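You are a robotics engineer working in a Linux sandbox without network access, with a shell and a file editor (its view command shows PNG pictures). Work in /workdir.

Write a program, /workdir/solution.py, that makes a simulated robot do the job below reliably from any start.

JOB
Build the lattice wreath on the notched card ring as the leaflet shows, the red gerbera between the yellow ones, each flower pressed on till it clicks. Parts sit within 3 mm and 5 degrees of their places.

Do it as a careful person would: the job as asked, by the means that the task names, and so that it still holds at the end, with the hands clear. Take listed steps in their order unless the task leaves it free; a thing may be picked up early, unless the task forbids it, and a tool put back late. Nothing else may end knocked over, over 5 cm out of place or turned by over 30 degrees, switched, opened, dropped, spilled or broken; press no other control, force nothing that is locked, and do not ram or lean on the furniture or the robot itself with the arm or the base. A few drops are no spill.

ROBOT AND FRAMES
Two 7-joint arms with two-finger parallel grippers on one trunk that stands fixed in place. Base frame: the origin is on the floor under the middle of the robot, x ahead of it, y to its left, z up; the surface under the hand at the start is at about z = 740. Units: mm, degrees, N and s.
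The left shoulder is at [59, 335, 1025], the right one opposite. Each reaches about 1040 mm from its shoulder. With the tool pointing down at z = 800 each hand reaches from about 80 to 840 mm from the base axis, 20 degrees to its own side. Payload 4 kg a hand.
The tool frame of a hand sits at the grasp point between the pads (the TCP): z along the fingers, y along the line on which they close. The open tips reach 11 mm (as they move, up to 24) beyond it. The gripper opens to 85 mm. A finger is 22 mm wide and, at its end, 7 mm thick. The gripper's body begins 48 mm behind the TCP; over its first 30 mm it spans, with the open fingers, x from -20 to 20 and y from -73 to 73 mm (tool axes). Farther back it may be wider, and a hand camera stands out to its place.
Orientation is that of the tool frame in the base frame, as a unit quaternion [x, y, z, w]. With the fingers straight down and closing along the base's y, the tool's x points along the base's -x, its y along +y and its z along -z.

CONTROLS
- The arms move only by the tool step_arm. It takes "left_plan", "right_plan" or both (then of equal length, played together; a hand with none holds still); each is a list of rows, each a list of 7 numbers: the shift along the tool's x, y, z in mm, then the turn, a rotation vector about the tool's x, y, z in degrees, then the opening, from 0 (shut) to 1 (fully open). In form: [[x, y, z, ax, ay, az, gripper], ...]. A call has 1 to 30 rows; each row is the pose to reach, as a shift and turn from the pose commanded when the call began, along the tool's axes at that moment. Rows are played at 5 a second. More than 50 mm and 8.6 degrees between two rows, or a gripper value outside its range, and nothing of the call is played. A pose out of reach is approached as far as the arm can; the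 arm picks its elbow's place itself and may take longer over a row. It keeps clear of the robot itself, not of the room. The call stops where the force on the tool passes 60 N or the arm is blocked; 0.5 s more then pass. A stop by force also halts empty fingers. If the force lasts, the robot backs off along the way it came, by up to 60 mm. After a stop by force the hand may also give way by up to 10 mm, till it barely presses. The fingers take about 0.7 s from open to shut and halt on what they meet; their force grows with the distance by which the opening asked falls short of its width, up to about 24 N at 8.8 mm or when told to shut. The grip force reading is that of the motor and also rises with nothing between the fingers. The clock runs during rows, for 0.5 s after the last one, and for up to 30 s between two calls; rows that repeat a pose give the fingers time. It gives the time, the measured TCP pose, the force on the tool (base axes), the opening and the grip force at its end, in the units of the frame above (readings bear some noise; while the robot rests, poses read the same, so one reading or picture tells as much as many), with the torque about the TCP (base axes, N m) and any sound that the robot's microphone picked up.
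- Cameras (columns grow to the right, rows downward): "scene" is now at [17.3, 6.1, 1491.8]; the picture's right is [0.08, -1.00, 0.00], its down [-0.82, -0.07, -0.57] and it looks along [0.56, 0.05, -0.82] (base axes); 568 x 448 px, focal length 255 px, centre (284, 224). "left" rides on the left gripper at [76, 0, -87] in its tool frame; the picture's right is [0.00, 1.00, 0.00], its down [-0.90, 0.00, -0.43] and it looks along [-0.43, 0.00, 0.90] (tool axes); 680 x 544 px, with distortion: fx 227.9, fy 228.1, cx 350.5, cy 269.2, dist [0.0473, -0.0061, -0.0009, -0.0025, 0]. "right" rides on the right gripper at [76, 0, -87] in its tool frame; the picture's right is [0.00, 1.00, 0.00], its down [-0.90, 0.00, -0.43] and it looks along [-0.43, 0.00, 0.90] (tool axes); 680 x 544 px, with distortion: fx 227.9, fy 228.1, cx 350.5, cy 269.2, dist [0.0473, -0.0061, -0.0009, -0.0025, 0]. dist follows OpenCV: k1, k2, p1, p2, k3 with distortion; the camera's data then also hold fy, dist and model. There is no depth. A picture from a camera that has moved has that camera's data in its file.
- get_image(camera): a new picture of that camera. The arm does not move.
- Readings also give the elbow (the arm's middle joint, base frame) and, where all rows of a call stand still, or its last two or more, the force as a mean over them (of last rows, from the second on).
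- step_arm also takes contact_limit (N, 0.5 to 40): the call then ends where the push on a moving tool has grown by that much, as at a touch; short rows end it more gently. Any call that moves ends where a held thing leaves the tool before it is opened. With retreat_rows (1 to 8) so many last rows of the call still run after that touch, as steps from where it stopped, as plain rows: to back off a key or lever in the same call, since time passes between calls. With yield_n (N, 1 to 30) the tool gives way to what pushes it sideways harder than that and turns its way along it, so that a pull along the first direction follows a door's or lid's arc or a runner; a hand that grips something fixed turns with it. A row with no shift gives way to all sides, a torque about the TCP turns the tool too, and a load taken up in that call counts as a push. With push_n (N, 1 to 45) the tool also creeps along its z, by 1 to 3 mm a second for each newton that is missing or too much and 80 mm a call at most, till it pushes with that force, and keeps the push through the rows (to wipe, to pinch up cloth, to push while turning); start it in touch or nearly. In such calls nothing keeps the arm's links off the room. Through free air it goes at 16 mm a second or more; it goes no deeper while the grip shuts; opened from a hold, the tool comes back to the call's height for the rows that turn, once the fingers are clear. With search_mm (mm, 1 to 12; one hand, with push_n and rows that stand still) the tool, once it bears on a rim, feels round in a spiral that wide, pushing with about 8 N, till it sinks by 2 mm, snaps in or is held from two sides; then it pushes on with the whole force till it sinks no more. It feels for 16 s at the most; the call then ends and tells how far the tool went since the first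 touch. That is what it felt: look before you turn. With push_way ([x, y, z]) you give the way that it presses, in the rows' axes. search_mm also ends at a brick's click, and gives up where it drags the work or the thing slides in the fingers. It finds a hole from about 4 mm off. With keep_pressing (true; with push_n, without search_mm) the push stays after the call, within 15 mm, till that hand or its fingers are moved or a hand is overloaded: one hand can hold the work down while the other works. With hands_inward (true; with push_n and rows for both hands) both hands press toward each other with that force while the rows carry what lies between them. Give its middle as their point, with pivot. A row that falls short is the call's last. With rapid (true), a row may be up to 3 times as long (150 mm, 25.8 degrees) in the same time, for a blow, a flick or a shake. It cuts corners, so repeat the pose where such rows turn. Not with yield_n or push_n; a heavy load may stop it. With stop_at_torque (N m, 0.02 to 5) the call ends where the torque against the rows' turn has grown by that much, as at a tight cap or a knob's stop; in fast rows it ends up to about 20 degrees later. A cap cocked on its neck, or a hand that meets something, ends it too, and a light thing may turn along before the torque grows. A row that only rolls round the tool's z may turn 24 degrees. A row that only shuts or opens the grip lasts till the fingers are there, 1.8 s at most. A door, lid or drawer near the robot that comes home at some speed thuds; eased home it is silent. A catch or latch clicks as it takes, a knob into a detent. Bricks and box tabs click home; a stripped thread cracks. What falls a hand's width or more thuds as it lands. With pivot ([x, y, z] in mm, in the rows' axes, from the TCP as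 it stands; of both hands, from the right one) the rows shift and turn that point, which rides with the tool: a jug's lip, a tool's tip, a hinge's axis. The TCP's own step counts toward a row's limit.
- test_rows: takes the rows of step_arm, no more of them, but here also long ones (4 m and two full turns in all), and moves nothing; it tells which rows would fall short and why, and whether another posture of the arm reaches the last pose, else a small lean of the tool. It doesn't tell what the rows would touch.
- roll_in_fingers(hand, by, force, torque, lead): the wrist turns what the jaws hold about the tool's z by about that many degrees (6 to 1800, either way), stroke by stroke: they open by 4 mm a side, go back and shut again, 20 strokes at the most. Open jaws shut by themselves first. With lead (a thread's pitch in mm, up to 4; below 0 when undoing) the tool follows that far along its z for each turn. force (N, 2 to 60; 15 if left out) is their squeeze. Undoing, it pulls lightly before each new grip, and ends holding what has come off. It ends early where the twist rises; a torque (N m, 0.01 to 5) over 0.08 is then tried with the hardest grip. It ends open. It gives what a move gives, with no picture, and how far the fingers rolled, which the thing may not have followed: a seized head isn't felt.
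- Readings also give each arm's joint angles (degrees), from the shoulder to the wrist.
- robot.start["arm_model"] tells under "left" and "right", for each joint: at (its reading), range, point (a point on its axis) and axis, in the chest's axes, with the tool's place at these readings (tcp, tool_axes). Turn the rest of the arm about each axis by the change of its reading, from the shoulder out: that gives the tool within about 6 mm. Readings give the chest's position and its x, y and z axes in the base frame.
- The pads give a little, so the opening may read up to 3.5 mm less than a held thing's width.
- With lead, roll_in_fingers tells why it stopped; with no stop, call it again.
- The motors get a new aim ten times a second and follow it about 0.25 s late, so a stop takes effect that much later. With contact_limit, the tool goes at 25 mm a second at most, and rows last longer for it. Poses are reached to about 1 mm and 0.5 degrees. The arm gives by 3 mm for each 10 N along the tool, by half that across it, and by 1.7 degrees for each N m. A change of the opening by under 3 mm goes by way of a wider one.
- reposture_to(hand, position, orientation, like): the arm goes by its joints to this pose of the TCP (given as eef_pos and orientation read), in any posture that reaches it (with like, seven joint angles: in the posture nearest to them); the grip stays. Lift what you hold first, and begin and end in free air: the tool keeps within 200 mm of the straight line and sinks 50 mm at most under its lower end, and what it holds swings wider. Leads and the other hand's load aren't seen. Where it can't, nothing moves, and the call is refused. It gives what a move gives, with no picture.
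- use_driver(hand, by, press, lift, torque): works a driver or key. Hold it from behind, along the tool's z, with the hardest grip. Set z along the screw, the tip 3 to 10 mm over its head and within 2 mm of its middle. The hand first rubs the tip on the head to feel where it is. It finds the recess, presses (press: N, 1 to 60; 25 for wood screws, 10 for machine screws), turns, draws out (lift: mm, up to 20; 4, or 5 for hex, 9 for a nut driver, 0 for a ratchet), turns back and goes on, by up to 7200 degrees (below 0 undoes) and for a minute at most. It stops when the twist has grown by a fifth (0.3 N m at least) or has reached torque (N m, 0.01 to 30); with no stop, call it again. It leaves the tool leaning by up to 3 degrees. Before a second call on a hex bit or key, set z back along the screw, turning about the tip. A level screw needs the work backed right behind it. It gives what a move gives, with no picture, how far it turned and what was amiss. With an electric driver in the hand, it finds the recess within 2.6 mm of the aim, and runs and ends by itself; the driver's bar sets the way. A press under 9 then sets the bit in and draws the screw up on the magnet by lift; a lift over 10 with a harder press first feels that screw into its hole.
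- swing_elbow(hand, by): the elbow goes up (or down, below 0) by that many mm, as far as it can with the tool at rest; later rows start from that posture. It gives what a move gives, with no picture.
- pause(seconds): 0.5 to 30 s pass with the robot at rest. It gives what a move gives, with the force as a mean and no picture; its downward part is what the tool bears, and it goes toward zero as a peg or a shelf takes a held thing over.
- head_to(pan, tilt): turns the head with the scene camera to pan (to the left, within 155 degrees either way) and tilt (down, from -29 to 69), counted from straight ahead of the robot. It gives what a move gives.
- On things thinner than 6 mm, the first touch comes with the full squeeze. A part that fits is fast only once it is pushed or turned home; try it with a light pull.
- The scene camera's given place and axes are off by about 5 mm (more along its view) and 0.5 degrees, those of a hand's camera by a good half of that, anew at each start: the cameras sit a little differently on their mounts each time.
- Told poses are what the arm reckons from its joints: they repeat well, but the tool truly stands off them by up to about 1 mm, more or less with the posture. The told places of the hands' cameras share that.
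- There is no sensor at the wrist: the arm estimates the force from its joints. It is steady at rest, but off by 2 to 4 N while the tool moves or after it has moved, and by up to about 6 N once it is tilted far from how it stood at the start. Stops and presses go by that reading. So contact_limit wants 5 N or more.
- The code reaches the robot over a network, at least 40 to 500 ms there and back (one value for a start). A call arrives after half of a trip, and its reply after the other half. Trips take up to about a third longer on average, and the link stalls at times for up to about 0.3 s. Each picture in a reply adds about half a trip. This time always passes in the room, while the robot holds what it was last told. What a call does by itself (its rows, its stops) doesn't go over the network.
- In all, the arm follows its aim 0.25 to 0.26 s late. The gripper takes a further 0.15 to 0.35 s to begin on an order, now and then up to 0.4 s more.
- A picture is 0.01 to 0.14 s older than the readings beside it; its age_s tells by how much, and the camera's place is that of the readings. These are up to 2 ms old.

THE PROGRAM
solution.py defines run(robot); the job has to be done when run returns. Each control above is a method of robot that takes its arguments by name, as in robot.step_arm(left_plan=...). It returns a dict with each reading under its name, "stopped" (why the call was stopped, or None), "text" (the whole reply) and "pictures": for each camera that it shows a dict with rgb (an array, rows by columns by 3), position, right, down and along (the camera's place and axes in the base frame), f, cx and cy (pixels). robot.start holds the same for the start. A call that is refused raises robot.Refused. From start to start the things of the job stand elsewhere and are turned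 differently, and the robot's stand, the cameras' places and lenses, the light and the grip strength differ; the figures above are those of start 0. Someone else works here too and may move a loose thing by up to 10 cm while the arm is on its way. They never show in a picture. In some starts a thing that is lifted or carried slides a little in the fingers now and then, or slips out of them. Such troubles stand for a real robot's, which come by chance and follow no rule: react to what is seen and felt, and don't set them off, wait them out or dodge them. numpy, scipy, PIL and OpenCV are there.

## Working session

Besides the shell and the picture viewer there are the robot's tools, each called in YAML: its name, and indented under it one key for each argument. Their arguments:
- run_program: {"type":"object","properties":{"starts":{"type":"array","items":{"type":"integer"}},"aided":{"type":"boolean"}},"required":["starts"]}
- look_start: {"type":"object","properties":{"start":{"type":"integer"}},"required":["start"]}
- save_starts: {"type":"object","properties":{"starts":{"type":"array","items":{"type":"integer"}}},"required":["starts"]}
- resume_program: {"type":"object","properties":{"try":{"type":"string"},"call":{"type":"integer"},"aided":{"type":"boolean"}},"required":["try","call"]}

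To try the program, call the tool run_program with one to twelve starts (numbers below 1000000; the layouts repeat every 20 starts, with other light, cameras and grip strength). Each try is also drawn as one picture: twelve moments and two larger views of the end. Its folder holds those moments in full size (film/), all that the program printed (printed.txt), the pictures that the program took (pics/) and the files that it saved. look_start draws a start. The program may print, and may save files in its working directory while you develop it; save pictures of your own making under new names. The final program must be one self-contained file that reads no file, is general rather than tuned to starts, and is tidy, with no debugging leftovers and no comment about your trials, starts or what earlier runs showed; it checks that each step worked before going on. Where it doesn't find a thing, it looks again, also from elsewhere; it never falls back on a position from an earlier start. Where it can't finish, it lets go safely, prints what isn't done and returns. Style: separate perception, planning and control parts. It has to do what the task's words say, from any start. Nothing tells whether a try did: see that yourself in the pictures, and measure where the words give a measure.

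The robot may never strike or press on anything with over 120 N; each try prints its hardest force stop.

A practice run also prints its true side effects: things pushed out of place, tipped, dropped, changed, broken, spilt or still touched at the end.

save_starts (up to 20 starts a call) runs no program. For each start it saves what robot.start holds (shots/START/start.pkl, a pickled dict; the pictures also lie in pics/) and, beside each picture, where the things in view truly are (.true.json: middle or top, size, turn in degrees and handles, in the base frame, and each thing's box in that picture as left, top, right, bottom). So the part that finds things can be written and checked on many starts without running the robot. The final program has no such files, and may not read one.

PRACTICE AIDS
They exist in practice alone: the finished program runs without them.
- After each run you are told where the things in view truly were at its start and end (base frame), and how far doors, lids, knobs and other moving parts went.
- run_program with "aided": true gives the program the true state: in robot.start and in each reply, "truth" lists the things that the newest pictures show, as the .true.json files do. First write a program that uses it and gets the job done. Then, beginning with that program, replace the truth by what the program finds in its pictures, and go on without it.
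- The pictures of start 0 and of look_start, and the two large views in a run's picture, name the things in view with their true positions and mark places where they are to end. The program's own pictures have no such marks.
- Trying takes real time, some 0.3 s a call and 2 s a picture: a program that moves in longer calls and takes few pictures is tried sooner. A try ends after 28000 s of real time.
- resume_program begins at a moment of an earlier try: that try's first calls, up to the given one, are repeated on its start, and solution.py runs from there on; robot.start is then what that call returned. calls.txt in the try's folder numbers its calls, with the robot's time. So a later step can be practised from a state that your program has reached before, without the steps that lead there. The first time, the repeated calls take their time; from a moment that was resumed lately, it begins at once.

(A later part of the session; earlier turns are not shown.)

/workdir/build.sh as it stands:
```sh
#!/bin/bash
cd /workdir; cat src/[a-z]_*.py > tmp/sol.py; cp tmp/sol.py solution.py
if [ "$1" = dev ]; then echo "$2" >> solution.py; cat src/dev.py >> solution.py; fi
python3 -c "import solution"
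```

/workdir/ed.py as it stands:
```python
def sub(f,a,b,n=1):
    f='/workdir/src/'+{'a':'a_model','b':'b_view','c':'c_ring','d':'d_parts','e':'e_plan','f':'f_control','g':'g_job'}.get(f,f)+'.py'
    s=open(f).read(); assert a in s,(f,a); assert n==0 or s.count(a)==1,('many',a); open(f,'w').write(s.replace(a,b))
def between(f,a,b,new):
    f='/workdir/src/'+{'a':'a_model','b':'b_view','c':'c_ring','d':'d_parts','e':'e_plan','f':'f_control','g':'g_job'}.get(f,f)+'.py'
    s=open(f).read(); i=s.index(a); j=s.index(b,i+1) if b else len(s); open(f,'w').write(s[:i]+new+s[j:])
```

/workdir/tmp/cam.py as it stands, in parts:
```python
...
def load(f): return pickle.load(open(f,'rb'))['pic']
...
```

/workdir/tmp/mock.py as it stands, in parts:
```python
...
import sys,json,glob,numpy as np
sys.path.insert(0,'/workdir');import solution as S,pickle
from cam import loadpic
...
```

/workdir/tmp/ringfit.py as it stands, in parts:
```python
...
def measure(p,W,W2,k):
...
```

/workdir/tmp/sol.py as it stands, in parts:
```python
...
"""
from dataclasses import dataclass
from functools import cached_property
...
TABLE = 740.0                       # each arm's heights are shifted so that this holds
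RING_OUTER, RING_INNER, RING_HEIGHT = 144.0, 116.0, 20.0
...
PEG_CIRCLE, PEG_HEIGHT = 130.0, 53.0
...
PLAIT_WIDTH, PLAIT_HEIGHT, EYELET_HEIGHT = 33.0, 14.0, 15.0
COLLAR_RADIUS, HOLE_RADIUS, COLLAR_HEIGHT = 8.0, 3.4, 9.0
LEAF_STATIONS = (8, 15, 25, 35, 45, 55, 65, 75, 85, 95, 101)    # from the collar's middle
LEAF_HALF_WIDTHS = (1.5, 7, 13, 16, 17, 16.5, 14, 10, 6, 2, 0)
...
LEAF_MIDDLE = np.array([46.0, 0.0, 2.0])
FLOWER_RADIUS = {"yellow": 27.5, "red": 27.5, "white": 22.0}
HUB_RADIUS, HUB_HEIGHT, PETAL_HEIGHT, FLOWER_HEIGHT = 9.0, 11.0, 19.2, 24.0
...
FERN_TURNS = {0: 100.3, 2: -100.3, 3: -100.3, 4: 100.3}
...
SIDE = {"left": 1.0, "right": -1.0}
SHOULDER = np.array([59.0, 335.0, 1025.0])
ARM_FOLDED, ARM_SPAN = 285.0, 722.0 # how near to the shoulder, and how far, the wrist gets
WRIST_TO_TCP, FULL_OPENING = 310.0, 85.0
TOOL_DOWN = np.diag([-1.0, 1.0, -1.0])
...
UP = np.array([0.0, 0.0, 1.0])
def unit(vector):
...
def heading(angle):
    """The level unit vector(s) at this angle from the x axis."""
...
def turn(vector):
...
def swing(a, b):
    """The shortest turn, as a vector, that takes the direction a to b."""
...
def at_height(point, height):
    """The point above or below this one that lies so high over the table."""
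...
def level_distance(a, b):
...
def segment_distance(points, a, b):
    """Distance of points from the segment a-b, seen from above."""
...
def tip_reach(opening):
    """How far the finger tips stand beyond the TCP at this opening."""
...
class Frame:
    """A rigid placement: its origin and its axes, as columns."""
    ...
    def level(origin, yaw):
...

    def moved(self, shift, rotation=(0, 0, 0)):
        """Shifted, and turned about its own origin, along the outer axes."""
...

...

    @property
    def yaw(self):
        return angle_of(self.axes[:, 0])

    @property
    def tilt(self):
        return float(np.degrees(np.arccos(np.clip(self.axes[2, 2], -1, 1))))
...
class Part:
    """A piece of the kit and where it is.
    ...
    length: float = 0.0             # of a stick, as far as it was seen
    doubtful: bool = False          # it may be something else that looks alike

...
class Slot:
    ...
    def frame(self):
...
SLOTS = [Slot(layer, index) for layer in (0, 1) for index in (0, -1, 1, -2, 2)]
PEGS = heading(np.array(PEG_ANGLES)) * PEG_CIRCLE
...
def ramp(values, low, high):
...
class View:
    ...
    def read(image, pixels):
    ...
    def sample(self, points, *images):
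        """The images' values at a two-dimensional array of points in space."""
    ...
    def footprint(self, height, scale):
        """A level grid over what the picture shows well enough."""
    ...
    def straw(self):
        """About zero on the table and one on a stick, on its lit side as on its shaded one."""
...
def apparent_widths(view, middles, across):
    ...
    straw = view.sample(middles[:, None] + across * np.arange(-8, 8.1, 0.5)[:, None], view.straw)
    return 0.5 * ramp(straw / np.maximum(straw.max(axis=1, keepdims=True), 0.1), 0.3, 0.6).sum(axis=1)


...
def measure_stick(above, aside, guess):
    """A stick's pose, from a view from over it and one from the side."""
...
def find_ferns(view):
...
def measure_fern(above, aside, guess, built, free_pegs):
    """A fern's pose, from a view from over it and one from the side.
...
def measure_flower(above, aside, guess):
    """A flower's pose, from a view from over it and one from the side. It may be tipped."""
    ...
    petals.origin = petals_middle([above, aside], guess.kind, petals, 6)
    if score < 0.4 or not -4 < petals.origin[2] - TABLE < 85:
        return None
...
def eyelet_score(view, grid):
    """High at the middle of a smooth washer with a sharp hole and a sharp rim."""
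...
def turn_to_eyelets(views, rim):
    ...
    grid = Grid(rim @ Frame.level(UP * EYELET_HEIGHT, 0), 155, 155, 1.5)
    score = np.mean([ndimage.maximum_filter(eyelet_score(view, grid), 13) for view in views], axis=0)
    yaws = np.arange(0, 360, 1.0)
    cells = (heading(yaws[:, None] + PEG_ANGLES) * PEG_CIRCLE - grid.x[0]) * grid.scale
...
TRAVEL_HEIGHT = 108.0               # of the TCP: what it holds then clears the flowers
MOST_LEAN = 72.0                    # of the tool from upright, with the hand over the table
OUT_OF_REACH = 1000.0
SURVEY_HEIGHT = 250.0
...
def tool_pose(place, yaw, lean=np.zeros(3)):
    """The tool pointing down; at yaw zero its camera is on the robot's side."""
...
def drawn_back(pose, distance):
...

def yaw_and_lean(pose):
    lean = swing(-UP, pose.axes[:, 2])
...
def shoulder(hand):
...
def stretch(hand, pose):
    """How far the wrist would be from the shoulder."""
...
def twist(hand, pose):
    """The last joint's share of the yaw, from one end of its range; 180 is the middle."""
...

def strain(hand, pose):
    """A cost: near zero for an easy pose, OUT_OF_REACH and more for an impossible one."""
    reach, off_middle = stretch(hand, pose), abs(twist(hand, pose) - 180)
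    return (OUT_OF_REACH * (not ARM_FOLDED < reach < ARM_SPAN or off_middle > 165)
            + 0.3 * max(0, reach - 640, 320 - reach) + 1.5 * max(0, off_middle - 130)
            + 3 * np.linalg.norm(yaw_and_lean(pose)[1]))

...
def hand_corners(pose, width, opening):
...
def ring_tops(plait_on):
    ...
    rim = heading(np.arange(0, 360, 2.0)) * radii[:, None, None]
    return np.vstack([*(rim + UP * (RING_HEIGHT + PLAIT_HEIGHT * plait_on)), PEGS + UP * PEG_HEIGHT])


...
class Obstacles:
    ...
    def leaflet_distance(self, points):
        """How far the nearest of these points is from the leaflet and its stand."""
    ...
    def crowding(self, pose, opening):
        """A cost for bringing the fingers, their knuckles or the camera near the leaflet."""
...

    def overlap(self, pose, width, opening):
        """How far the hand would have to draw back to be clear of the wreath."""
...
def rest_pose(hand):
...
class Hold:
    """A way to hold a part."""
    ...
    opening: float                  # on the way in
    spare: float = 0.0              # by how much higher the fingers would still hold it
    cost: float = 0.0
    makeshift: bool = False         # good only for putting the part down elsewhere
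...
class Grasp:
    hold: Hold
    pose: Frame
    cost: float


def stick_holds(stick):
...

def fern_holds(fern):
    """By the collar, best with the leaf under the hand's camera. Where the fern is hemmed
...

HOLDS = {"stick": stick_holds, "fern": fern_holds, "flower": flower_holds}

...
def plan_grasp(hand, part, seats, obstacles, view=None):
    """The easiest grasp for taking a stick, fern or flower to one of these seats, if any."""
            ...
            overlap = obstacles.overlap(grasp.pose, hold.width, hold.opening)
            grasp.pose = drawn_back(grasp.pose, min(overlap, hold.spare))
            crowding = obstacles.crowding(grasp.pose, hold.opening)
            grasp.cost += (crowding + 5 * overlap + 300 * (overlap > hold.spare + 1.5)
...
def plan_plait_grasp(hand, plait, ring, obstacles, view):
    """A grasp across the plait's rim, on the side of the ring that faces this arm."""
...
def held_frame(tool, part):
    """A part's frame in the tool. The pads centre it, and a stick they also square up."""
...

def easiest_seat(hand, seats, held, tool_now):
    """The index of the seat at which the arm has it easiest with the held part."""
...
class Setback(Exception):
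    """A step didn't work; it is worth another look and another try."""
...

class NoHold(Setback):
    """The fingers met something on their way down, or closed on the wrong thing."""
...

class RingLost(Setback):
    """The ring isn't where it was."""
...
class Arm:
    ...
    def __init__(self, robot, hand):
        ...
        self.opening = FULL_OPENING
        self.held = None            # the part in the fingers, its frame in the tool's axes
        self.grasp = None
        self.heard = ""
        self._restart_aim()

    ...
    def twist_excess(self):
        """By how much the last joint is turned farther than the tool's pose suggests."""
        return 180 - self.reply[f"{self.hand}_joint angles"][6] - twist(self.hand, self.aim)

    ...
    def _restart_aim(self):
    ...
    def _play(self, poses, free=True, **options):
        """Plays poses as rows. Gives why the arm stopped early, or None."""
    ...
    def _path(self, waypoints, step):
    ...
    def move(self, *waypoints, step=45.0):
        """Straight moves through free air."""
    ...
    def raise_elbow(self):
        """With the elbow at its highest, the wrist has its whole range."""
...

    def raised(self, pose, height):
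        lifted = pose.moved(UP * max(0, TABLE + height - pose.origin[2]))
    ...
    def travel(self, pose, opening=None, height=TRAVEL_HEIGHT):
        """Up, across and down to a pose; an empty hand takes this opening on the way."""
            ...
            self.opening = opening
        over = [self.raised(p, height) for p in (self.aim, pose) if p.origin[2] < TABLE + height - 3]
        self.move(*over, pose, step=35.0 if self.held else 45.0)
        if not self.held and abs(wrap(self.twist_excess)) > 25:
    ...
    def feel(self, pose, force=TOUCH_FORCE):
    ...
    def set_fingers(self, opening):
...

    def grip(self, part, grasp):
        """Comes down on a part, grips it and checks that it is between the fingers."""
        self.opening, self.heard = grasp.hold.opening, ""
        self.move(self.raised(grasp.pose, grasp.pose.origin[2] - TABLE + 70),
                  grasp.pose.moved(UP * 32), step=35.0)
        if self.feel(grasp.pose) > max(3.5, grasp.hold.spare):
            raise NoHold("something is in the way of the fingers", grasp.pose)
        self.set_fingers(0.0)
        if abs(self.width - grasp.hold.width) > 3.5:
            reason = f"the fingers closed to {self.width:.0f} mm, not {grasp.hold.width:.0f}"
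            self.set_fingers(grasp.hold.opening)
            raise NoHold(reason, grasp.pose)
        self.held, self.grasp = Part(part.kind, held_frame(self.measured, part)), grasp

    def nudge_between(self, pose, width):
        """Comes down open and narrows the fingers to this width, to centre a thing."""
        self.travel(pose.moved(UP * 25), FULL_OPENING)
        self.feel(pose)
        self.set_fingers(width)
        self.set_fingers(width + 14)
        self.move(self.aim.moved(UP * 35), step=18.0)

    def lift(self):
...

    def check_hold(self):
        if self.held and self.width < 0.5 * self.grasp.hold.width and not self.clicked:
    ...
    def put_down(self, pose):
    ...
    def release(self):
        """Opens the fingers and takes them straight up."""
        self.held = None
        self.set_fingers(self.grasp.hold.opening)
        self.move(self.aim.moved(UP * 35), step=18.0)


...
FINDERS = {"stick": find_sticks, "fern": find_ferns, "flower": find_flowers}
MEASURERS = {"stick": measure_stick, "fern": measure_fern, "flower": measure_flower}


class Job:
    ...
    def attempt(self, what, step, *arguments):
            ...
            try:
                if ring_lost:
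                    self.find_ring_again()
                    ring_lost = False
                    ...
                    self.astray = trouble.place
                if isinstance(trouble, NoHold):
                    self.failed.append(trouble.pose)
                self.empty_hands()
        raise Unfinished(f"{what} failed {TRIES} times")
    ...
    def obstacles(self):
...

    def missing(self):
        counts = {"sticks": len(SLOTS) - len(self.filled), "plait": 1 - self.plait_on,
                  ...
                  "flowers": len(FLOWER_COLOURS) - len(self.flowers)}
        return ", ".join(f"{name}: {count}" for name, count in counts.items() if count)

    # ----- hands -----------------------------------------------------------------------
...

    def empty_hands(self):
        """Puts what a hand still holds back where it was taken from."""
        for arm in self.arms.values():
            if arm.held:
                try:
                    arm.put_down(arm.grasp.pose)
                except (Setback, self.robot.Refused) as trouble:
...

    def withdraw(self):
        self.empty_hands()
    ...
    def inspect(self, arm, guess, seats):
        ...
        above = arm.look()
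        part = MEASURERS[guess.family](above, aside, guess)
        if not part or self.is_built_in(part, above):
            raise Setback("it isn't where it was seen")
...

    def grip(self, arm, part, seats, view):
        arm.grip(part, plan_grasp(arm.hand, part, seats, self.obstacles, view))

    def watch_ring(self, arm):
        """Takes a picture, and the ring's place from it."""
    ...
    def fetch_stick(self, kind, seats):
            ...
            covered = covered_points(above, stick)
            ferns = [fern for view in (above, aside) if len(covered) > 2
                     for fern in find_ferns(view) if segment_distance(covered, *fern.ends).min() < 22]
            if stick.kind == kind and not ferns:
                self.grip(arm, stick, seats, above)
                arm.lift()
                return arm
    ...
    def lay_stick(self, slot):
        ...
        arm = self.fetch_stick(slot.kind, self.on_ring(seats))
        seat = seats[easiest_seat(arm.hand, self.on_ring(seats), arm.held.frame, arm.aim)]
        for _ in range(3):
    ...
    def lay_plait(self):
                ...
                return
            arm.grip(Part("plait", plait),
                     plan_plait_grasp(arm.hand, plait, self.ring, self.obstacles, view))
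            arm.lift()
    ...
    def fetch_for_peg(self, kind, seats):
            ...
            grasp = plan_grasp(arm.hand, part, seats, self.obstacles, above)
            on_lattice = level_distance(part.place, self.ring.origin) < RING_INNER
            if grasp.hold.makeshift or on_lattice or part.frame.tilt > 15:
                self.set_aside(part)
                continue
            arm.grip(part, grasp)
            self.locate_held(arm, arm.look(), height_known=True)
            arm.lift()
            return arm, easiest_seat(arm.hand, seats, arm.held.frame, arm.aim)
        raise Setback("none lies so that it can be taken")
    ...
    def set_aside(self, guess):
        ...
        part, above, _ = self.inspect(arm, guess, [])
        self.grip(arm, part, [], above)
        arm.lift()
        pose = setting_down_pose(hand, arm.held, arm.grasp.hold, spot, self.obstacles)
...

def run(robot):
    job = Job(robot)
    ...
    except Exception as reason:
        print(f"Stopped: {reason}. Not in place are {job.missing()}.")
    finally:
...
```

```bash
cd /workdir; cat > /tmp/e2.py <<'E'
import sys; sys.path.insert(0,'/workdir')
from ed import *
sub('a','''ARM_FOLDED, ARM_SPAN = 285.0, 722.0 # how near to the shoulder, and how far, the wrist gets
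''','''UPPER_ARM, FOREARM = 421.0, 314.5
ARM_FOLDED = 285.0                  # how near to the shoulder the wrist gets
ARM_SPAN = 722.0                    # and how far from it
''')
sub('a',"doubtful: bool = False          # it may be something else that looks alike","doubtful: bool = False          # it may be something else, or not lie quite like this")
sub('e','''def strain(hand, pose):''','''def wrist_angles(hand, pose):
    """About how far the wrist would be bent and the forearm rolled, with the elbow up."""
    span, reach = pose([0, 0, -WRIST_TO_TCP]) - shoulder(hand), stretch(hand, pose)
    hinge = unit(np.cross(UP, span))
    cosine = np.clip((reach ** 2 + FOREARM ** 2 - UPPER_ARM ** 2) / (2 * reach * FOREARM), -1, 1)
    bend = swing(turn(hinge * np.degrees(np.arccos(cosine))) @ span, pose.axes[:, 2])
    return np.linalg.norm(bend), np.degrees(np.arccos(hinge @ unit(bend)))


def strain(hand, pose):''')
sub('e','''    return (OUT_OF_REACH * (not ARM_FOLDED < reach < ARM_SPAN or off_middle > 165)
            + 0.3 * max(0, reach - 640, 320 - reach) + 1.5 * max(0, off_middle - 130)
''','''    bend, roll = wrist_angles(hand, pose)
    return (OUT_OF_REACH * (not ARM_FOLDED < reach < ARM_SPAN or off_middle > 165 or bend > 115)
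            + 0.3 * max(0, reach - 640, 320 - reach) + 1.5 * max(0, off_middle - 130)
            + 5 * max(0, bend - 100, 35 - bend) + 3 * max(0, roll - 85)
''')
between('e','def fern_holds(fern):','HOLDS = {','''def leant_up(yaw, lean):
    """Toward the wrist of a hand that leans by this angle to its camera's side."""
    return turn(-lean * heading(yaw + 90)) @ UP


def collar_holds(fern):
    """Best with the leaf under the hand's camera. Where the fern is hemmed in, the fingers
    may stand off the middle, open less, or come down over the leaf."""
    holds = []
    for way, shift, tighter in product(range(0, 360, 30), (0, -5, 5), (0, 6)):
        over_leaf, yaw = way % 180 != 0, fern.frame.yaw + way
        tips = fern.frame(UP * COLLAR_HEIGHT / 2) + heading(yaw) * shift
        holds.append(Hold(tips if over_leaf else tips - UP * 3, yaw, UP, 2 * COLLAR_RADIUS,
                          FERN_OPENING - tighter, spare=1.0 if over_leaf else 3.5,
                          cost={180: 0, 0: 60}.get(way, 110) + 8 * abs(shift) + 6 * tighter,
                          makeshift=over_leaf))
    return holds


def leaf_holds(fern):
    """Across the leaf, for a fern whose collar can't be got at."""
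    holds, roll = [], abs(fern.frame.axes[2, 1])
    for station, way in product((45, 32, 62), (180, 0)):
        half_width = np.interp(station, LEAF_STATIONS, LEAF_HALF_WIDTHS) + 1
        width = 2 * half_width * np.sqrt(1 - roll ** 2)
        holds.append(Hold(fern.frame([station, 0, 2]) - UP * (7 + half_width * roll),
                          fern.frame.yaw + way, UP, width, width + 14, play=7.0, spare=4.0,
                          cost=220 + 2 * abs(station - 45), makeshift=True))
    return holds


def fern_holds(fern):
    """For one that is upside down the hand leans over the leaf, to have more room to turn."""
    holds = collar_holds(fern) + leaf_holds(fern)
    if fern.frame.tilt < 90:
        return holds
    yaw = fern.frame.yaw + 180
    leaning = Hold(fern.frame([-8, 0, 3]), yaw, leant_up(yaw, MOST_GRIP_LEAN), 2 * COLLAR_RADIUS,
                   FERN_OPENING, spare=1.0, makeshift=True)
    return [leaning] + [replace(hold, cost=hold.cost + 300) for hold in holds]


def flower_holds(flower):
    """By the rim. A tipped flower is taken across its level diameter, facing the hand's
    camera; if it is tipped far, the hand leans that way too, to have more room to turn."""
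    normal, radius = flower.frame.axes[:, 2], FLOWER_RADIUS[flower.kind]
    lean = np.clip(flower.frame.tilt - 50, 0, MOST_GRIP_LEAN)
    holds = []
    for yaw, shift, tighter in product(np.arange(0, 360, 15.0), (0, -6, 6), (0, 7)):
        roll, away, up = abs(normal @ heading(yaw + 90)), normal @ heading(yaw), leant_up(yaw, lean)
        tips = flower.frame(UP * PETAL_HEIGHT) + heading(yaw) * shift - up * (14 + roll * radius)
        if roll < 0.45 and away < (0.6 if lean == 0 else 0.05):
            holds.append(Hold(tips, yaw, up, 2 * radius, 2 * radius + 16 - tighter, spare=13.0,
                              cost=150 * roll + 10 * abs(shift) + 6 * tighter,
                              makeshift=flower.frame.tilt > 1))
    return holds


''')
sub('a','from dataclasses import dataclass','from dataclasses import dataclass, replace')
sub('e','''MOST_LEAN = 72.0                    # of the tool from upright, with the hand over the table
''','''MOST_LEAN = 72.0                    # of the tool from upright, with its camera on top
MOST_GRIP_LEAN = 35.0               # and with its camera underneath
''')
sub('e','''    spare: float = 0.0              # by how much higher the fingers would still hold it
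''','''    play: float = 3.5               # by how much the width may be off
    spare: float = 0.0              # by how much higher the fingers would still hold it
''')
sub('e','''    pose: Frame
    cost: float
''','''    pose: Frame
    cost: float
    raised: float = 0.0             # by how much the tool stays above the hold, to clear the wreath
''')
sub('e','''            grasp.pose = drawn_back(grasp.pose, min(overlap, hold.spare))
''','''            grasp.raised = min(overlap, hold.spare)
            grasp.pose = drawn_back(grasp.pose, grasp.raised)
''')
sub('e','''def yaw_and_lean(pose):''','''def drawn_clear(pose):
    """The tool drawn back along its fingers till they are above what they have let go of."""
    return drawn_back(pose, 35 / max(0.3, -pose.axes[2, 2]))


def yaw_and_lean(pose):''')
s=open('/workdir/src/e_plan.py').read()
s=s[:s.index('def easiest_seat')]+'''def easiest(hand, poses, tool_now):
    """The index of the pose that is easiest for the arm to go to."""
    return int(np.argmin([strain(hand, pose) + 0.05 * abs(twist(hand, pose) - twist(hand, tool_now))
                          for pose in poses]))


def leaf_straddle(hand, seat, tool_now):
    """The tool astride the plait, where a fern's leaf should lie on it."""
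    place = seat([LEAF_MIDDLE[0], 0, tip_reach(FULL_OPENING) - 1])
    poses = [tool_pose(place, seat.yaw + way) for way in (0, 180)]
    return poses[easiest(hand, poses, tool_now)]


def setting_down_pose(hand, held, hold, spot, obstacles):
    """The tool's pose that stands the held part on this spot: as upright as the hand gets
    it, unless that isn't enough for it to fall the right way up."""
    def posed(yaw):
        tool = tool_pose(spot, yaw)
        part = tool @ held.frame
        if part.tilt < MOST_LEAN + 85:
            tool = tool.moved(0, unit(swing(part.axes[:, 2], UP)) * min(part.tilt, MOST_LEAN))
        outline = Part(held.kind, tool @ held.frame).outline
        middle = (outline.min(axis=0) + outline.max(axis=0)) / 2
        corners = hand_corners(tool, hold.width, hold.opening)[:, 2]
        lowest = min(outline[:, 2].min(), corners.min(), corners[-4:].min() - 10)
        return tool.moved(spot - [middle[0], middle[1], lowest - 1])

    def cost(pose):
        wrist = drawn_clear(pose)([0, 0, -WRIST_TO_TCP])
        # A fern is easiest to take again if it lies across the table.
        askew = abs(heading((pose @ held.frame).yaw)[0]) if held.kind == "fern" else 0
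        return (strain(hand, pose) + strain(hand, drawn_clear(pose).moved(UP * 50)) + 30 * askew
                + 0.2 * wrist[0] + 10 * max(0, 90 - obstacles.leaflet_distance(wrist))
                + obstacles.crowding(pose, hold.opening)
                + 20 * obstacles.overlap(pose, hold.width, hold.opening))

    return min(map(posed, np.arange(0, 360, 15.0)), key=cost)


def free_place(view, hand, near, ring):
    """A bare spot on the table that this hand reaches with ease, or None."""
    grid = view.footprint(0, 0.25)
    bare = ndimage.median_filter(view.sample(grid.points, view.bare), 2) > 0.5
    room = ndimage.distance_transform_edt(np.pad(bare, 1))[1:-1, 1:-1] / grid.scale
    good = ((room > 72) & (level_distance(grid.points, ring.origin) > RING_OUTER)
            & (np.abs(level_distance(grid.points, shoulder(hand)) - 480) < 170))
    spots = grid.points[good]
    if not len(spots):
        return None
    worth = (np.minimum(room[good], 120) - 0.15 * level_distance(spots, near)
             - 0.3 * np.maximum(level_distance(spots, shoulder(hand)) - 520, 0))
    return spots[worth.argmax()]


'''
open('/workdir/src/e_plan.py','w').write(s)

between('f','class NoHold(Setback):','class RingLost','')
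between('f','    def grip(self, part, grasp):','    def nudge_between','''    def grip(self, part, grasp):
        """Comes down on a part, grips it and checks that it is between the fingers."""
        hold = grasp.hold
        self.opening, self.heard = hold.opening, ""
        self.move(self.raised(grasp.pose, grasp.pose.origin[2] - TABLE + 70),
                  grasp.pose.moved(UP * 32), step=35.0)
        growth = tip_reach(hold.width) - tip_reach(hold.opening)    # of the fingers as they close
        if self.feel(grasp.pose) > max(3.5, hold.spare - grasp.raised - growth):
            raise Setback("something is in the way of the fingers")
        if self.reply["stopped"] and growth > 1.5:
            self.move(self.aim.moved(UP * (growth + 1)))
        self.set_fingers(0.0)
        width = self.width
        if abs(width - hold.width) > hold.play or width < 2:
            self.set_fingers(hold.opening)
            raise Setback(f"the fingers closed to {width:.0f} mm, not {hold.width:.0f}")
        self.held, self.grasp = Part(part.kind, held_frame(self.measured, part)), grasp

''')
sub('f','''        """Opens the fingers and takes them straight up."""
        self.held = None
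        self.set_fingers(self.grasp.hold.opening)
        self.move(self.aim.moved(UP * 35), step=18.0)
''','''        self.held = None
        self.set_fingers(self.grasp.hold.opening)
        self.move(drawn_clear(self.aim), step=18.0)
''')
sub('f','''        self.set_fingers(width + 14)
        self.move(self.aim.moved(UP * 35), step=18.0)
''','''        self.set_fingers(width + 14)
        self.move(drawn_clear(self.aim), step=18.0)
''')
sub('f','''    @property
    def yaw(self):''','''    @property
    def joints(self):
        return self.reply[f"{self.hand}_joint angles"]

    @property
    def yaw(self):''')
sub('f','''180 - self.reply[f"{self.hand}_joint angles"][6] - twist''','180 - self.joints[6] - twist')
sub('f','''    def raised(self, pose, height):''','''    def right_wrist(self):
        """If the wrist has come to be bent backward, goes to rest by a way that undoes it."""
        if self.joints[5] > 0 and abs(self.joints[4]) < 150:
            return
        rest = rest_pose(self.hand)
        self._play(self._path([self.raised(self.aim, SURVEY_HEIGHT)], 35.0))
        self.reply = self.robot.reposture_to(
            hand=self.hand, position=(rest.origin + UP * self.height_error).tolist(),
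            orientation=Rotation.from_matrix(rest.axes).as_quat().tolist(),
            like=[*self.joints[:4], 0.0, 80.0, 180 - twist(self.hand, rest)])
        self._restart_aim()
        self.raise_elbow()

    def raised(self, pose, height):''')
sub('f','''    def check_hold(self):''','''    def easiest_seat(self, seats):
        """The index of the seat that is easiest to take the held part to."""
        return easiest(self.hand, map(self.carrying_to, seats), self.aim)

    def check_hold(self):''')
sub('f','right_wrist','restore_wrist')

sub('g','''                if isinstance(trouble, NoHold):
                    self.failed.append(trouble.pose)
''','')
sub('g','''MEASURERS = {"stick": measure_stick, "fern": measure_fern, "flower": measure_flower}
''','')
sub('g','''            try:
                if ring_lost:''','''            try:
                for arm in self.arms.values():
                    arm.restore_wrist()
                if ring_lost:''')
sub('g','''        part = MEASURERS[guess.family](above, aside, guess)
''','''        if self.plait_on and level_distance(guess.place, self.ring.origin) < RING_OUTER + 30:
            self.update_ring(above)
        part = self.measure(above, aside, guess)
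''')
between('g','    def grip(self, arm, part, seats, view):','    def watch_ring','''    def measure(self, above, aside, guess):
        if guess.family == "stick":
            return measure_stick(above, aside, guess)
        if guess.family == "flower":
            return measure_flower(above, aside, guess)
        free_pegs = np.delete(PEGS, self.ferns, axis=0) + UP * (RING_HEIGHT + PLAIT_HEIGHT)
        return measure_fern(above, aside, guess, self.built, self.ring(free_pegs))

    def grip(self, arm, part, grasp):
        """Grips a part. A grasp that fails is noted, so that another one is tried next."""
        self.failed.append(grasp.pose)
        arm.grip(part, grasp)
        self.failed.pop()

''')
sub('g','''                self.grip(arm, stick, seats, above)
''','''                self.grip(arm, stick, plan_grasp(arm.hand, stick, seats, self.obstacles, above))
''')
sub('g','''            ferns = [fern for view in (above, aside) if len(covered) > 2
                     for fern in find_ferns(view) if segment_distance(covered, *fern.ends).min() < 22]
''','''            ferns = [fern for view in (above, aside) if len(covered) > 2
                     for fern in find_ferns(view)
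                     if segment_distance(covered, *fern.ends).min() < 22]
''')
sub('g','seats[easiest_seat(arm.hand, self.on_ring(seats), arm.held.frame, arm.aim)]','seats[arm.easiest_seat(self.on_ring(seats))]')
sub('g','''            arm.grip(Part("plait", plait),
                     plan_plait_grasp(''','''            self.grip(arm, Part("plait", plait),
                      plan_plait_grasp(''')
sub('g','''            on_lattice = level_distance(part.place, self.ring.origin) < RING_INNER
            if grasp.hold.makeshift or on_lattice or part.frame.tilt > 15:
                self.set_aside(part)
                continue
            arm.grip(part, grasp)
''','''            in_wreath = (level_distance(part.place, self.ring.origin)
                         < (RING_OUTER if kind == "fern" else RING_INNER))
            if grasp.hold.makeshift or in_wreath or part.doubtful or part.frame.tilt > 15:
                self.set_aside(part)
                continue
            self.grip(arm, part, grasp)
''')
sub('g','return arm, easiest_seat(arm.hand, seats, arm.held.frame, arm.aim)','return arm, arm.easiest_seat(seats)')
sub('g','''        self.grip(arm, part, [], above)
''','''        self.grip(arm, part, plan_grasp(hand, part, [], self.obstacles, above))
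''')
sub('g','''        return ", ".join(f"{name}: {count}" for name, count in counts.items() if count)
''','''        missing = ", ".join(f"{name} ({count})" for name, count in counts.items() if count)
        return missing or "the last check that each fern points its way"
''')
sub('g','''    def missing(self):''','''    def left_to_do(self):''')
sub('g','''print(f"Stopped: {reason}. Not in place are {job.missing()}.")''','''print(f"Stopped: {reason}. Not done: {job.left_to_do()}.")''')
sub('d','if score < 0.4 or not -4','if score < 0.45 or not -4')
E
python3 /tmp/e2.py; ./build.sh; python3 tmp/undefined.py tmp/sol.py; cat tmp/t27.py; cat tmp/mock.py; cat src/explib.py
```

```text
unused globals ['Slot', 'run']
unused methods []
long lines [846, 1319, 1455, 1953]
from tl import *
class R: start=pickle.load(open('../shots/0/start.pkl','rb'))
for run in sys.argv[1:]:
    L=looks(run)
    for n,l in L.items():
        if not(l['file'] and 'inspect' in l['where'] and n-2 in L and 'inspect' in L[n-2]['where']): continue
        g=G(l)
        if g.family=='stick' and n>100: continue
        j=Job(R);j.ring=RG(l);j.filled=SLOTS[:l['filled']];j.plait_on=l['filled']==10
        if g.family=='flower': j.ferns=list(FERN_TURNS)
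        a,b=V(l),V(L[n-2]);p=MEASURERS[g.family](a,b,g)
        if not p: print(n,g.kind,None);continue
        t=time.time();gr=plan_grasp(l['hand'],p,[],j.obstacles,a);t=time.time()-t
        s=''
        if p.family!='stick':
            h=Part(p.kind,held_frame(gr.pose,p));sp=setting_down_pose(l['hand'],h,gr.hold,at_height([430,370*SIDE[l['hand']]],0),j.obstacles)
            s=f'down {sp.origin} {np.linalg.norm(yaw_and_lean(sp)[1]):.0f} z {sp.axes[:,2]} x {sp.axes[2,0]:.1f} tilt {(sp@h.frame).tilt:.0f} st {strain(l["hand"],sp):.0f}'
        if p.frame.tilt>3 or gr.cost>40: print(n,p.kind,p.place.round(),round(p.frame.tilt),f'cost {gr.cost:.0f}/{gr.hold.cost:.0f} tipz {gr.pose([0,0,tip_reach(gr.hold.width)])[2]-740:.1f} {t:.2f}s',s)
"""smoke test: kinematic fake robot which serves the stored picture nearest in pose (and time)"""
import sys,json,glob,numpy as np
sys.path.insert(0,'/workdir');import solution as S,pickle
from cam import loadpic
from scipy.spatial.transform import Rotation as R
run=sys.argv[1];limit=int(sys.argv[2])
class Done(BaseException): pass
class Bot:
    class Refused(Exception): pass
    def __init__(s):
        s.start=pickle.load(open(f'../shots/{int(run.split("start")[1])%20}/start.pkl','rb'));s.r=dict(s.start);s.r.update(stopped=None,text='');s.n=0
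        s.P=[(f,json.load(open(f[:-4]+'.json'))) for f in sorted(glob.glob(f'../runs/{run}/pics/*.png')) if '/000' not in f]
    def step_arm(s,**k):
        s.n+=1
        if s.n>limit: raise Done
        h='left' if 'left_plan' in k else 'right';row=k[h+'_plan'][-1];assert len(k[h+'_plan'])<=30
        r=s.r=dict(s.r);A=R.from_quat(r[h+'_orientation']);p=np.array(r[h+'_eef_pos'])+A.apply(row[:3]);A=A*R.from_rotvec(row[3:6],degrees=True)
        r['stopped']=None
        if p[2]<760: p[2]=764;r['stopped']='touch'
        r[h+'_eef_pos']=list(p);r[h+'_orientation']=list(A.as_quat());r[h+'_gripper_width']=max(row[6]*85,6.7)
        r[h+'_joint angles']=[0]*6+[180-S.twist(h,S.Frame(p,A.as_matrix()))];return r
    def swing_elbow(s,**k): return s.r
    head_to=swing_elbow
    def get_image(s,camera):
        C=[p for p in s.P if camera in p[0].split('/')[-1]]
        if camera!='scene':
            e=np.array(s.r[camera+'_eef_pos'])+R.from_quat(s.r[camera+'_orientation']).apply(S.CAMERA_PLACE);C.sort(key=lambda p:np.linalg.norm(p[1]['position']-e)//15)
        return dict(s.r,pictures={camera:loadpic(C[0][0])})
try: S.run(Bot())
except Done: print('limit')
import numpy as np, cv2, pickle, time
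from scipy.spatial.transform import Rotation as Rot
np.set_printoptions(suppress=True,precision=2,linewidth=200)
DOWN=np.array([[-1.,0,0],[0,1,0],[0,0,-1]])
MOUNT=np.array([76.2,0,-86.8]);MAX=np.array([[0,1,0],[-.9028,0,-.4301],[-.4301,0,.9028]]).T
def Rz(a): return Rot.from_euler('z',a,degrees=True).as_matrix()
def u(a): return np.array([np.cos(np.radians(a)),np.sin(np.radians(a)),0])
def ori(yaw,lean): return Rot.from_rotvec([lean[0],lean[1],0],degrees=True).as_matrix()@Rz(yaw)@DOWN
class Arm:
    def __init__(s,robot,h):
        s.r=robot;s.h=h;s.last=robot.start;s.g=1;s.yaw=0;s.lean=np.zeros(2);s.sync();s.yaw=np.degrees(np.arctan2(-s.R[1,0],-s.R[0,0]))
    def sync(s):
        s.p=np.array(s.last[s.h+'_eef_pos']);s.R=Rot.from_quat(s.last[s.h+'_orientation']).as_matrix()
    def move(s,p=None,yaw=None,lean=None,w=None,step=45,hold=1,tag=None,**kw):
        p=s.p if p is None else np.array(p,float);yaw=s.yaw if yaw is None else yaw;lean=s.lean if lean is None else np.array(lean,float)
        if w is not None:s.g=w/85
        n=int(max(1,np.ceil(np.linalg.norm(p-s.p)/step),np.ceil(np.hypot(yaw-s.yaw,np.linalg.norm(lean-s.lean))/7.9)))
        rows=[[*map(float,s.R.T@(p-s.p)*k/n),*map(float,Rot.from_matrix(s.R.T@ori(s.yaw+(yaw-s.yaw)*k/n,s.lean+(lean-s.lean)*k/n)).as_rotvec(degrees=True)),s.g] for k in range(1,n+1)]
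        rows+=[rows[-1]]*hold
        L=s.last=s.r.step_arm(**{s.h+'_plan':rows},**kw);h=s.h
        s.p=p;s.yaw=yaw;s.lean=lean;s.R=ori(yaw,lean)
        if L['stopped'] or 'push_n' in kw: s.sync()
        extra={k:v for k,v in L.items() if k not in s.r.start and 'allow' not in k}
        if tag or L['stopped']: print(tag,h,p,'at',L[h+'_eef_pos'],'F',L[h+'_wrist_force'],'T',L[h+'_torque'],'w',L[h+'_gripper_width'],L['stopped'],L['clock'],extra)
        return L
    def snap(s,name,what=None):
        r=s.r.get_image(camera=s.h);p=r['pictures'][s.h]
        pickle.dump(dict(pic=p,truth=r.get('truth')),open(name+'.pkl','wb'))
        R=Rot.from_matrix(np.array([p['right'],p['down'],p['along']]).T@MAX.T).as_matrix();q=p['position']-R@MOUNT
        T=[(t['name'][:5],t['centre'],t['yaw'],t['tilt']) for t in r.get('truth',[]) if what and what in t['name']]
        T.sort(key=lambda t:np.linalg.norm(np.array(t[1])-q))
        print(' ',name,'resid',q-s.p,Rot.from_matrix(R@s.R.T).as_rotvec(degrees=True),T[:1])
        s.p=q;s.R=R
        return r
```

```bash
cd /workdir; cat > /tmp/e3.py <<'E'
import sys; sys.path.insert(0,'/workdir')
from ed import *
sub('g','''                for arm in self.arms.values():
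                    arm.restore_wrist()
''','')
between('g','    def empty_hands(self):','    def withdraw','''    def recover(self):
        """Puts what a hand still holds back where it was taken from, and sees to the wrists."""
        for arm in self.arms.values():
            try:
                if arm.held:
                    arm.put_down(arm.grasp.pose)
                arm.restore_wrist()
            except (Setback, self.robot.Refused) as trouble:
                print(f"Trouble getting the {arm.hand} hand ready again: {trouble}")
                self.astray = arm.aim.origin

''')
sub('g','self.empty_hands()','self.recover()',0)
sub('e','''                          FERN_OPENING - tighter, spare=1.0 if over_leaf else 3.5,
''','''                          FERN_OPENING - tighter, play=7.5 if fern.doubtful else 3.5,
                          spare=1.0 if over_leaf else 3.5,
''')
sub('d','''    return 0.5 * ramp(straw / np.maximum(straw.max(axis=1, keepdims=True), 0.1), 0.3, 0.6).sum(axis=1)
''','''    peaks = np.maximum(straw.max(axis=1, keepdims=True), 0.1)
    return 0.5 * ramp(straw / peaks, 0.3, 0.6).sum(axis=1)
''')
sub('d','''    score = np.mean([ndimage.maximum_filter(eyelet_score(view, grid), 13) for view in views], axis=0)
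''','''    score = sum(ndimage.maximum_filter(eyelet_score(view, grid), 13) for view in views) / len(views)
''')
sub('e','''    return np.vstack([*(rim + UP * (RING_HEIGHT + PLAIT_HEIGHT * plait_on)), PEGS + UP * PEG_HEIGHT])
''','''    height = RING_HEIGHT + PLAIT_HEIGHT * plait_on
    return np.vstack([*(rim + UP * height), PEGS + UP * PEG_HEIGHT])
''')
sub('dev','def run(robot):','''if globals().get('_EXP'):
    _P = [False]; _mf = measure_fern; _ch = collar_holds
    def measure_fern(*a):
        p = _mf(*a)
        if p and _P[0]: p.frame = p.frame @ Frame(UP * COLLAR_HEIGHT, turn([180, 0, 0]))
        return p
    def _build(j):
        global collar_holds
        j.attempt('look', j.look_round)
        for h in SIDE: j.attempt('setup', j.set_up, h)
        def aside(pretend):
            arm, g = j.choose('fern', []); _P[0] = pretend
            try: j.set_aside(g)
            finally: _P[0] = False
            j._a = j.astray
        def fetch():
            if j._a is not None: j.astray, j._a = j._a, None
            j.fetch_for_peg('fern', map(fern_seat, FERN_TURNS)); j.recover()
        for k in range(2):
            j.attempt('fern flip', aside, True); j.attempt('fern back', fetch)
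        collar_holds = lambda f: []
        j.attempt('fern by leaf', aside, False)
        collar_holds = _ch
        def wrist():
            arm = j.use('right'); arm.travel(tool_pose([500, -350, 990], -170))
            arm.move(tool_pose([560, -350, 900], -170, np.array([0, -80., 0])))
            print('joints', arm.joints); arm.move(tool_pose([500, -350, 990], -100)); print('joints', arm.joints)
            arm.restore_wrist(); print('joints', arm.joints, arm.aim.origin)
        j.attempt('fern wrist', wrist)
    Job.build = _build
def run(robot):''')
E
python3 /tmp/e3.py; ./build.sh; python3 tmp/undefined.py tmp/sol.py; sed -n 846p tmp/sol.py; cd tmp; export OMP_NUM_THREADS=1
sed -i "s/=\[0\]\*6+\[180/=[0]*5+[80,180/" mock.py
cat > t37.py <<'E'
from tl import *
class R: start=pickle.load(open('../shots/0/start.pkl','rb'))
j=Job(R)
for h,a in j.arms.items(): print(wrist_angles(h,a.aim),a.joints)
j.ring=Frame.level([480,0,740],0);j.filled=SLOTS;j.plait_on=True;j.leaflet=Frame.level([800,0,740],0)
for pl in ([450,-300],[650,-300],[680,-50],[550,300]):
  for yaw in (0,90,180,270):
    p=Part('fern',Frame.level(at_height(pl,0),yaw)@Frame(UP*9,turn([180,0,0])))
    t=time.time();G={h:plan_grasp(h,p,[],j.obstacles) for h in SIDE};h=min(G,key=lambda h:G[h].cost);gr=G[h]
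    H=Part('fern',held_frame(gr.pose,p));sp=setting_down_pose(h,H,gr.hold,at_height([500,350*SIDE[h]],0),j.obstacles)
    print(pl,yaw,h,round(gr.cost),gr.hold.cost,gr.pose([0,0,tip_reach(16)]).round(),'|',sp.axes[:,2],np.round(wrist_angles(h,sp)),round((sp@H.frame).tilt),round(strain(h,sp)),'%.1fs'%(time.time()-t))
E
python3 t37.py; python3 mock.py 014_start21 60
```

```text
unused globals ['Slot', 'run']
unused methods []
long lines [1956]
    peaks = np.maximum(straw.max(axis=1, keepdims=True), 0.1)
(np.float64(80.76927456466481), np.float64(0.13517749382954586)) [-14.0, 18.7, -33.4, 82.7, 10.5, 81.5, 160.4]
(np.float64(76.58096990685631), np.float64(0.10770960325337703)) [-0.3, 20.1, -38.0, 86.4, 12.6, 77.7, 141.4]
[450, -300] 0 right 107 0.0 [ 442. -300.  746.] | [ 0.48 -0.82 -0.31] [72. 80.] 73 216 0.0s
[450, -300] 90 right 105 0.0 [ 450. -308.  746.] | [ 0.48 -0.82 -0.31] [72. 80.] 73 216 0.0s
[450, -300] 180 left 114 0.0 [ 458. -300.  746.] | [ 0.48 -0.82 -0.31] [73. 75.] 73 216 0.1s
[450, -300] 270 right 108 0.0 [ 450. -292.  746.] | [ 0.48 -0.82 -0.31] [72. 80.] 73 216 0.0s
[650, -300] 0 right 93 0.0 [ 642. -300.  746.] | [ 0.  0. -1.] [33.  0.] 157 10 0.1s
[650, -300] 90 right 105 0.0 [ 650. -308.  746.] | [ 0.48 -0.82 -0.31] [72. 80.] 73 216 0.0s
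[650, -300] 180 left 178 0.0 [ 656. -300.  748.] | [ 0.55 -0.78 -0.31] [71. 82.] 66 216 0.0s
[650, -300] 270 right 108 0.0 [ 650. -292.  746.] | [ 0.48 -0.82 -0.31] [72. 80.] 73 216 0.1s
[680, -50] 0 left 33 0.0 [672. -50. 746.] | [ 0.  0. -1.] [33.  0.] 177 8 0.0s
[680, -50] 90 right 58 0.0 [680. -58. 746.] | [ 0.  0. -1.] [33.  0.] 168 9 0.0s
[680, -50] 180 left 169 0.0 [688. -50. 746.] | [ 0.48 -0.82 -0.31] [73. 75.] 73 216 0.0s
[680, -50] 270 right 109 0.0 [680. -42. 746.] | [ 0.48 -0.82 -0.31] [72. 80.] 73 216 0.0s
[550, 300] 0 left 117 0.0 [542. 300. 746.] | [ 0.48 -0.82 -0.31] [73. 75.] 73 216 0.1s
[550, 300] 90 left 108 0.0 [550. 292. 746.] | [ 0.48 -0.82 -0.31] [73. 75.] 73 216 0.0s
[550, 300] 180 right 126 0.0 [558. 300. 746.] | [ 0.48 -0.82 -0.31] [72. 80.] 73 216 0.0s
[550, 300] 270 left 105 0.0 [550. 308. 746.] | [ 0.48 -0.82 -0.31] [73. 75.] 73 216 0.0s
limit
```

```bash
cd /workdir; cat > /tmp/e3.py <<'E'
import sys; sys.path.insert(0,'/workdir')
from ed import *
sub('e','''    leaning = Hold(fern.frame([-8, 0, 3]), yaw, leant_up(yaw, MOST_GRIP_LEAN), 2 * COLLAR_RADIUS,
                   FERN_OPENING, spare=1.0, makeshift=True)''','''    leaning = Hold(fern.frame([-8, 0, COLLAR_HEIGHT - 2]), yaw, leant_up(yaw, MOST_GRIP_LEAN),
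                   2 * COLLAR_RADIUS, FERN_OPENING, spare=1.0, makeshift=True)''')
sub('e','''    def overlap(self, pose, width, opening):''','''    def wrist_room(self, pose):
        wrist = pose([0, 0, -WRIST_TO_TCP])
        return min(self.leaflet_distance(wrist), np.linalg.norm(self.wreath - wrist, axis=1).min())

    def overlap(self, pose, width, opening):''')
sub('e','''        wrist = drawn_clear(pose)([0, 0, -WRIST_TO_TCP])
''','')
sub('e','''                + 0.2 * wrist[0] + 10 * max(0, 90 - obstacles.leaflet_distance(wrist))
''','''                - 60 * pose.axes[0, 2] + 5 * max(0, 110 - obstacles.wrist_room(pose))
''')
sub('f','''        over = [self.raised(p, height) for p in (self.aim, pose) if p.origin[2] < TABLE + height - 3]
        self.move(*over, pose, step=35.0 if self.held else 45.0)''','''        low = [end for end in (self.aim, pose) if end.origin[2] < TABLE + height - 3]
        self.move(*(self.raised(end, height) for end in low), pose,
                  step=35.0 if self.held else 45.0)''')
E
python3 /tmp/e3.py; ./build.sh dev "_EXP=1"; python3 tmp/undefined.py tmp/sol.py; cd tmp; OMP_NUM_THREADS=1 python3 t37.py | sed -n '3p;15p'
```

```text
unused globals ['Slot', 'run']
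unused methods []
long lines []
[450, -300] 0 right 107 0.0 [ 444. -300.  745.] | [ 0.48  0.82 -0.31] [73. 75.] 73 216 0.0s
[550, 300] 0 left 117 0.0 [544. 300. 745.] | [ 0.48 -0.82 -0.31] [73. 75.] 73 216 0.1s
```

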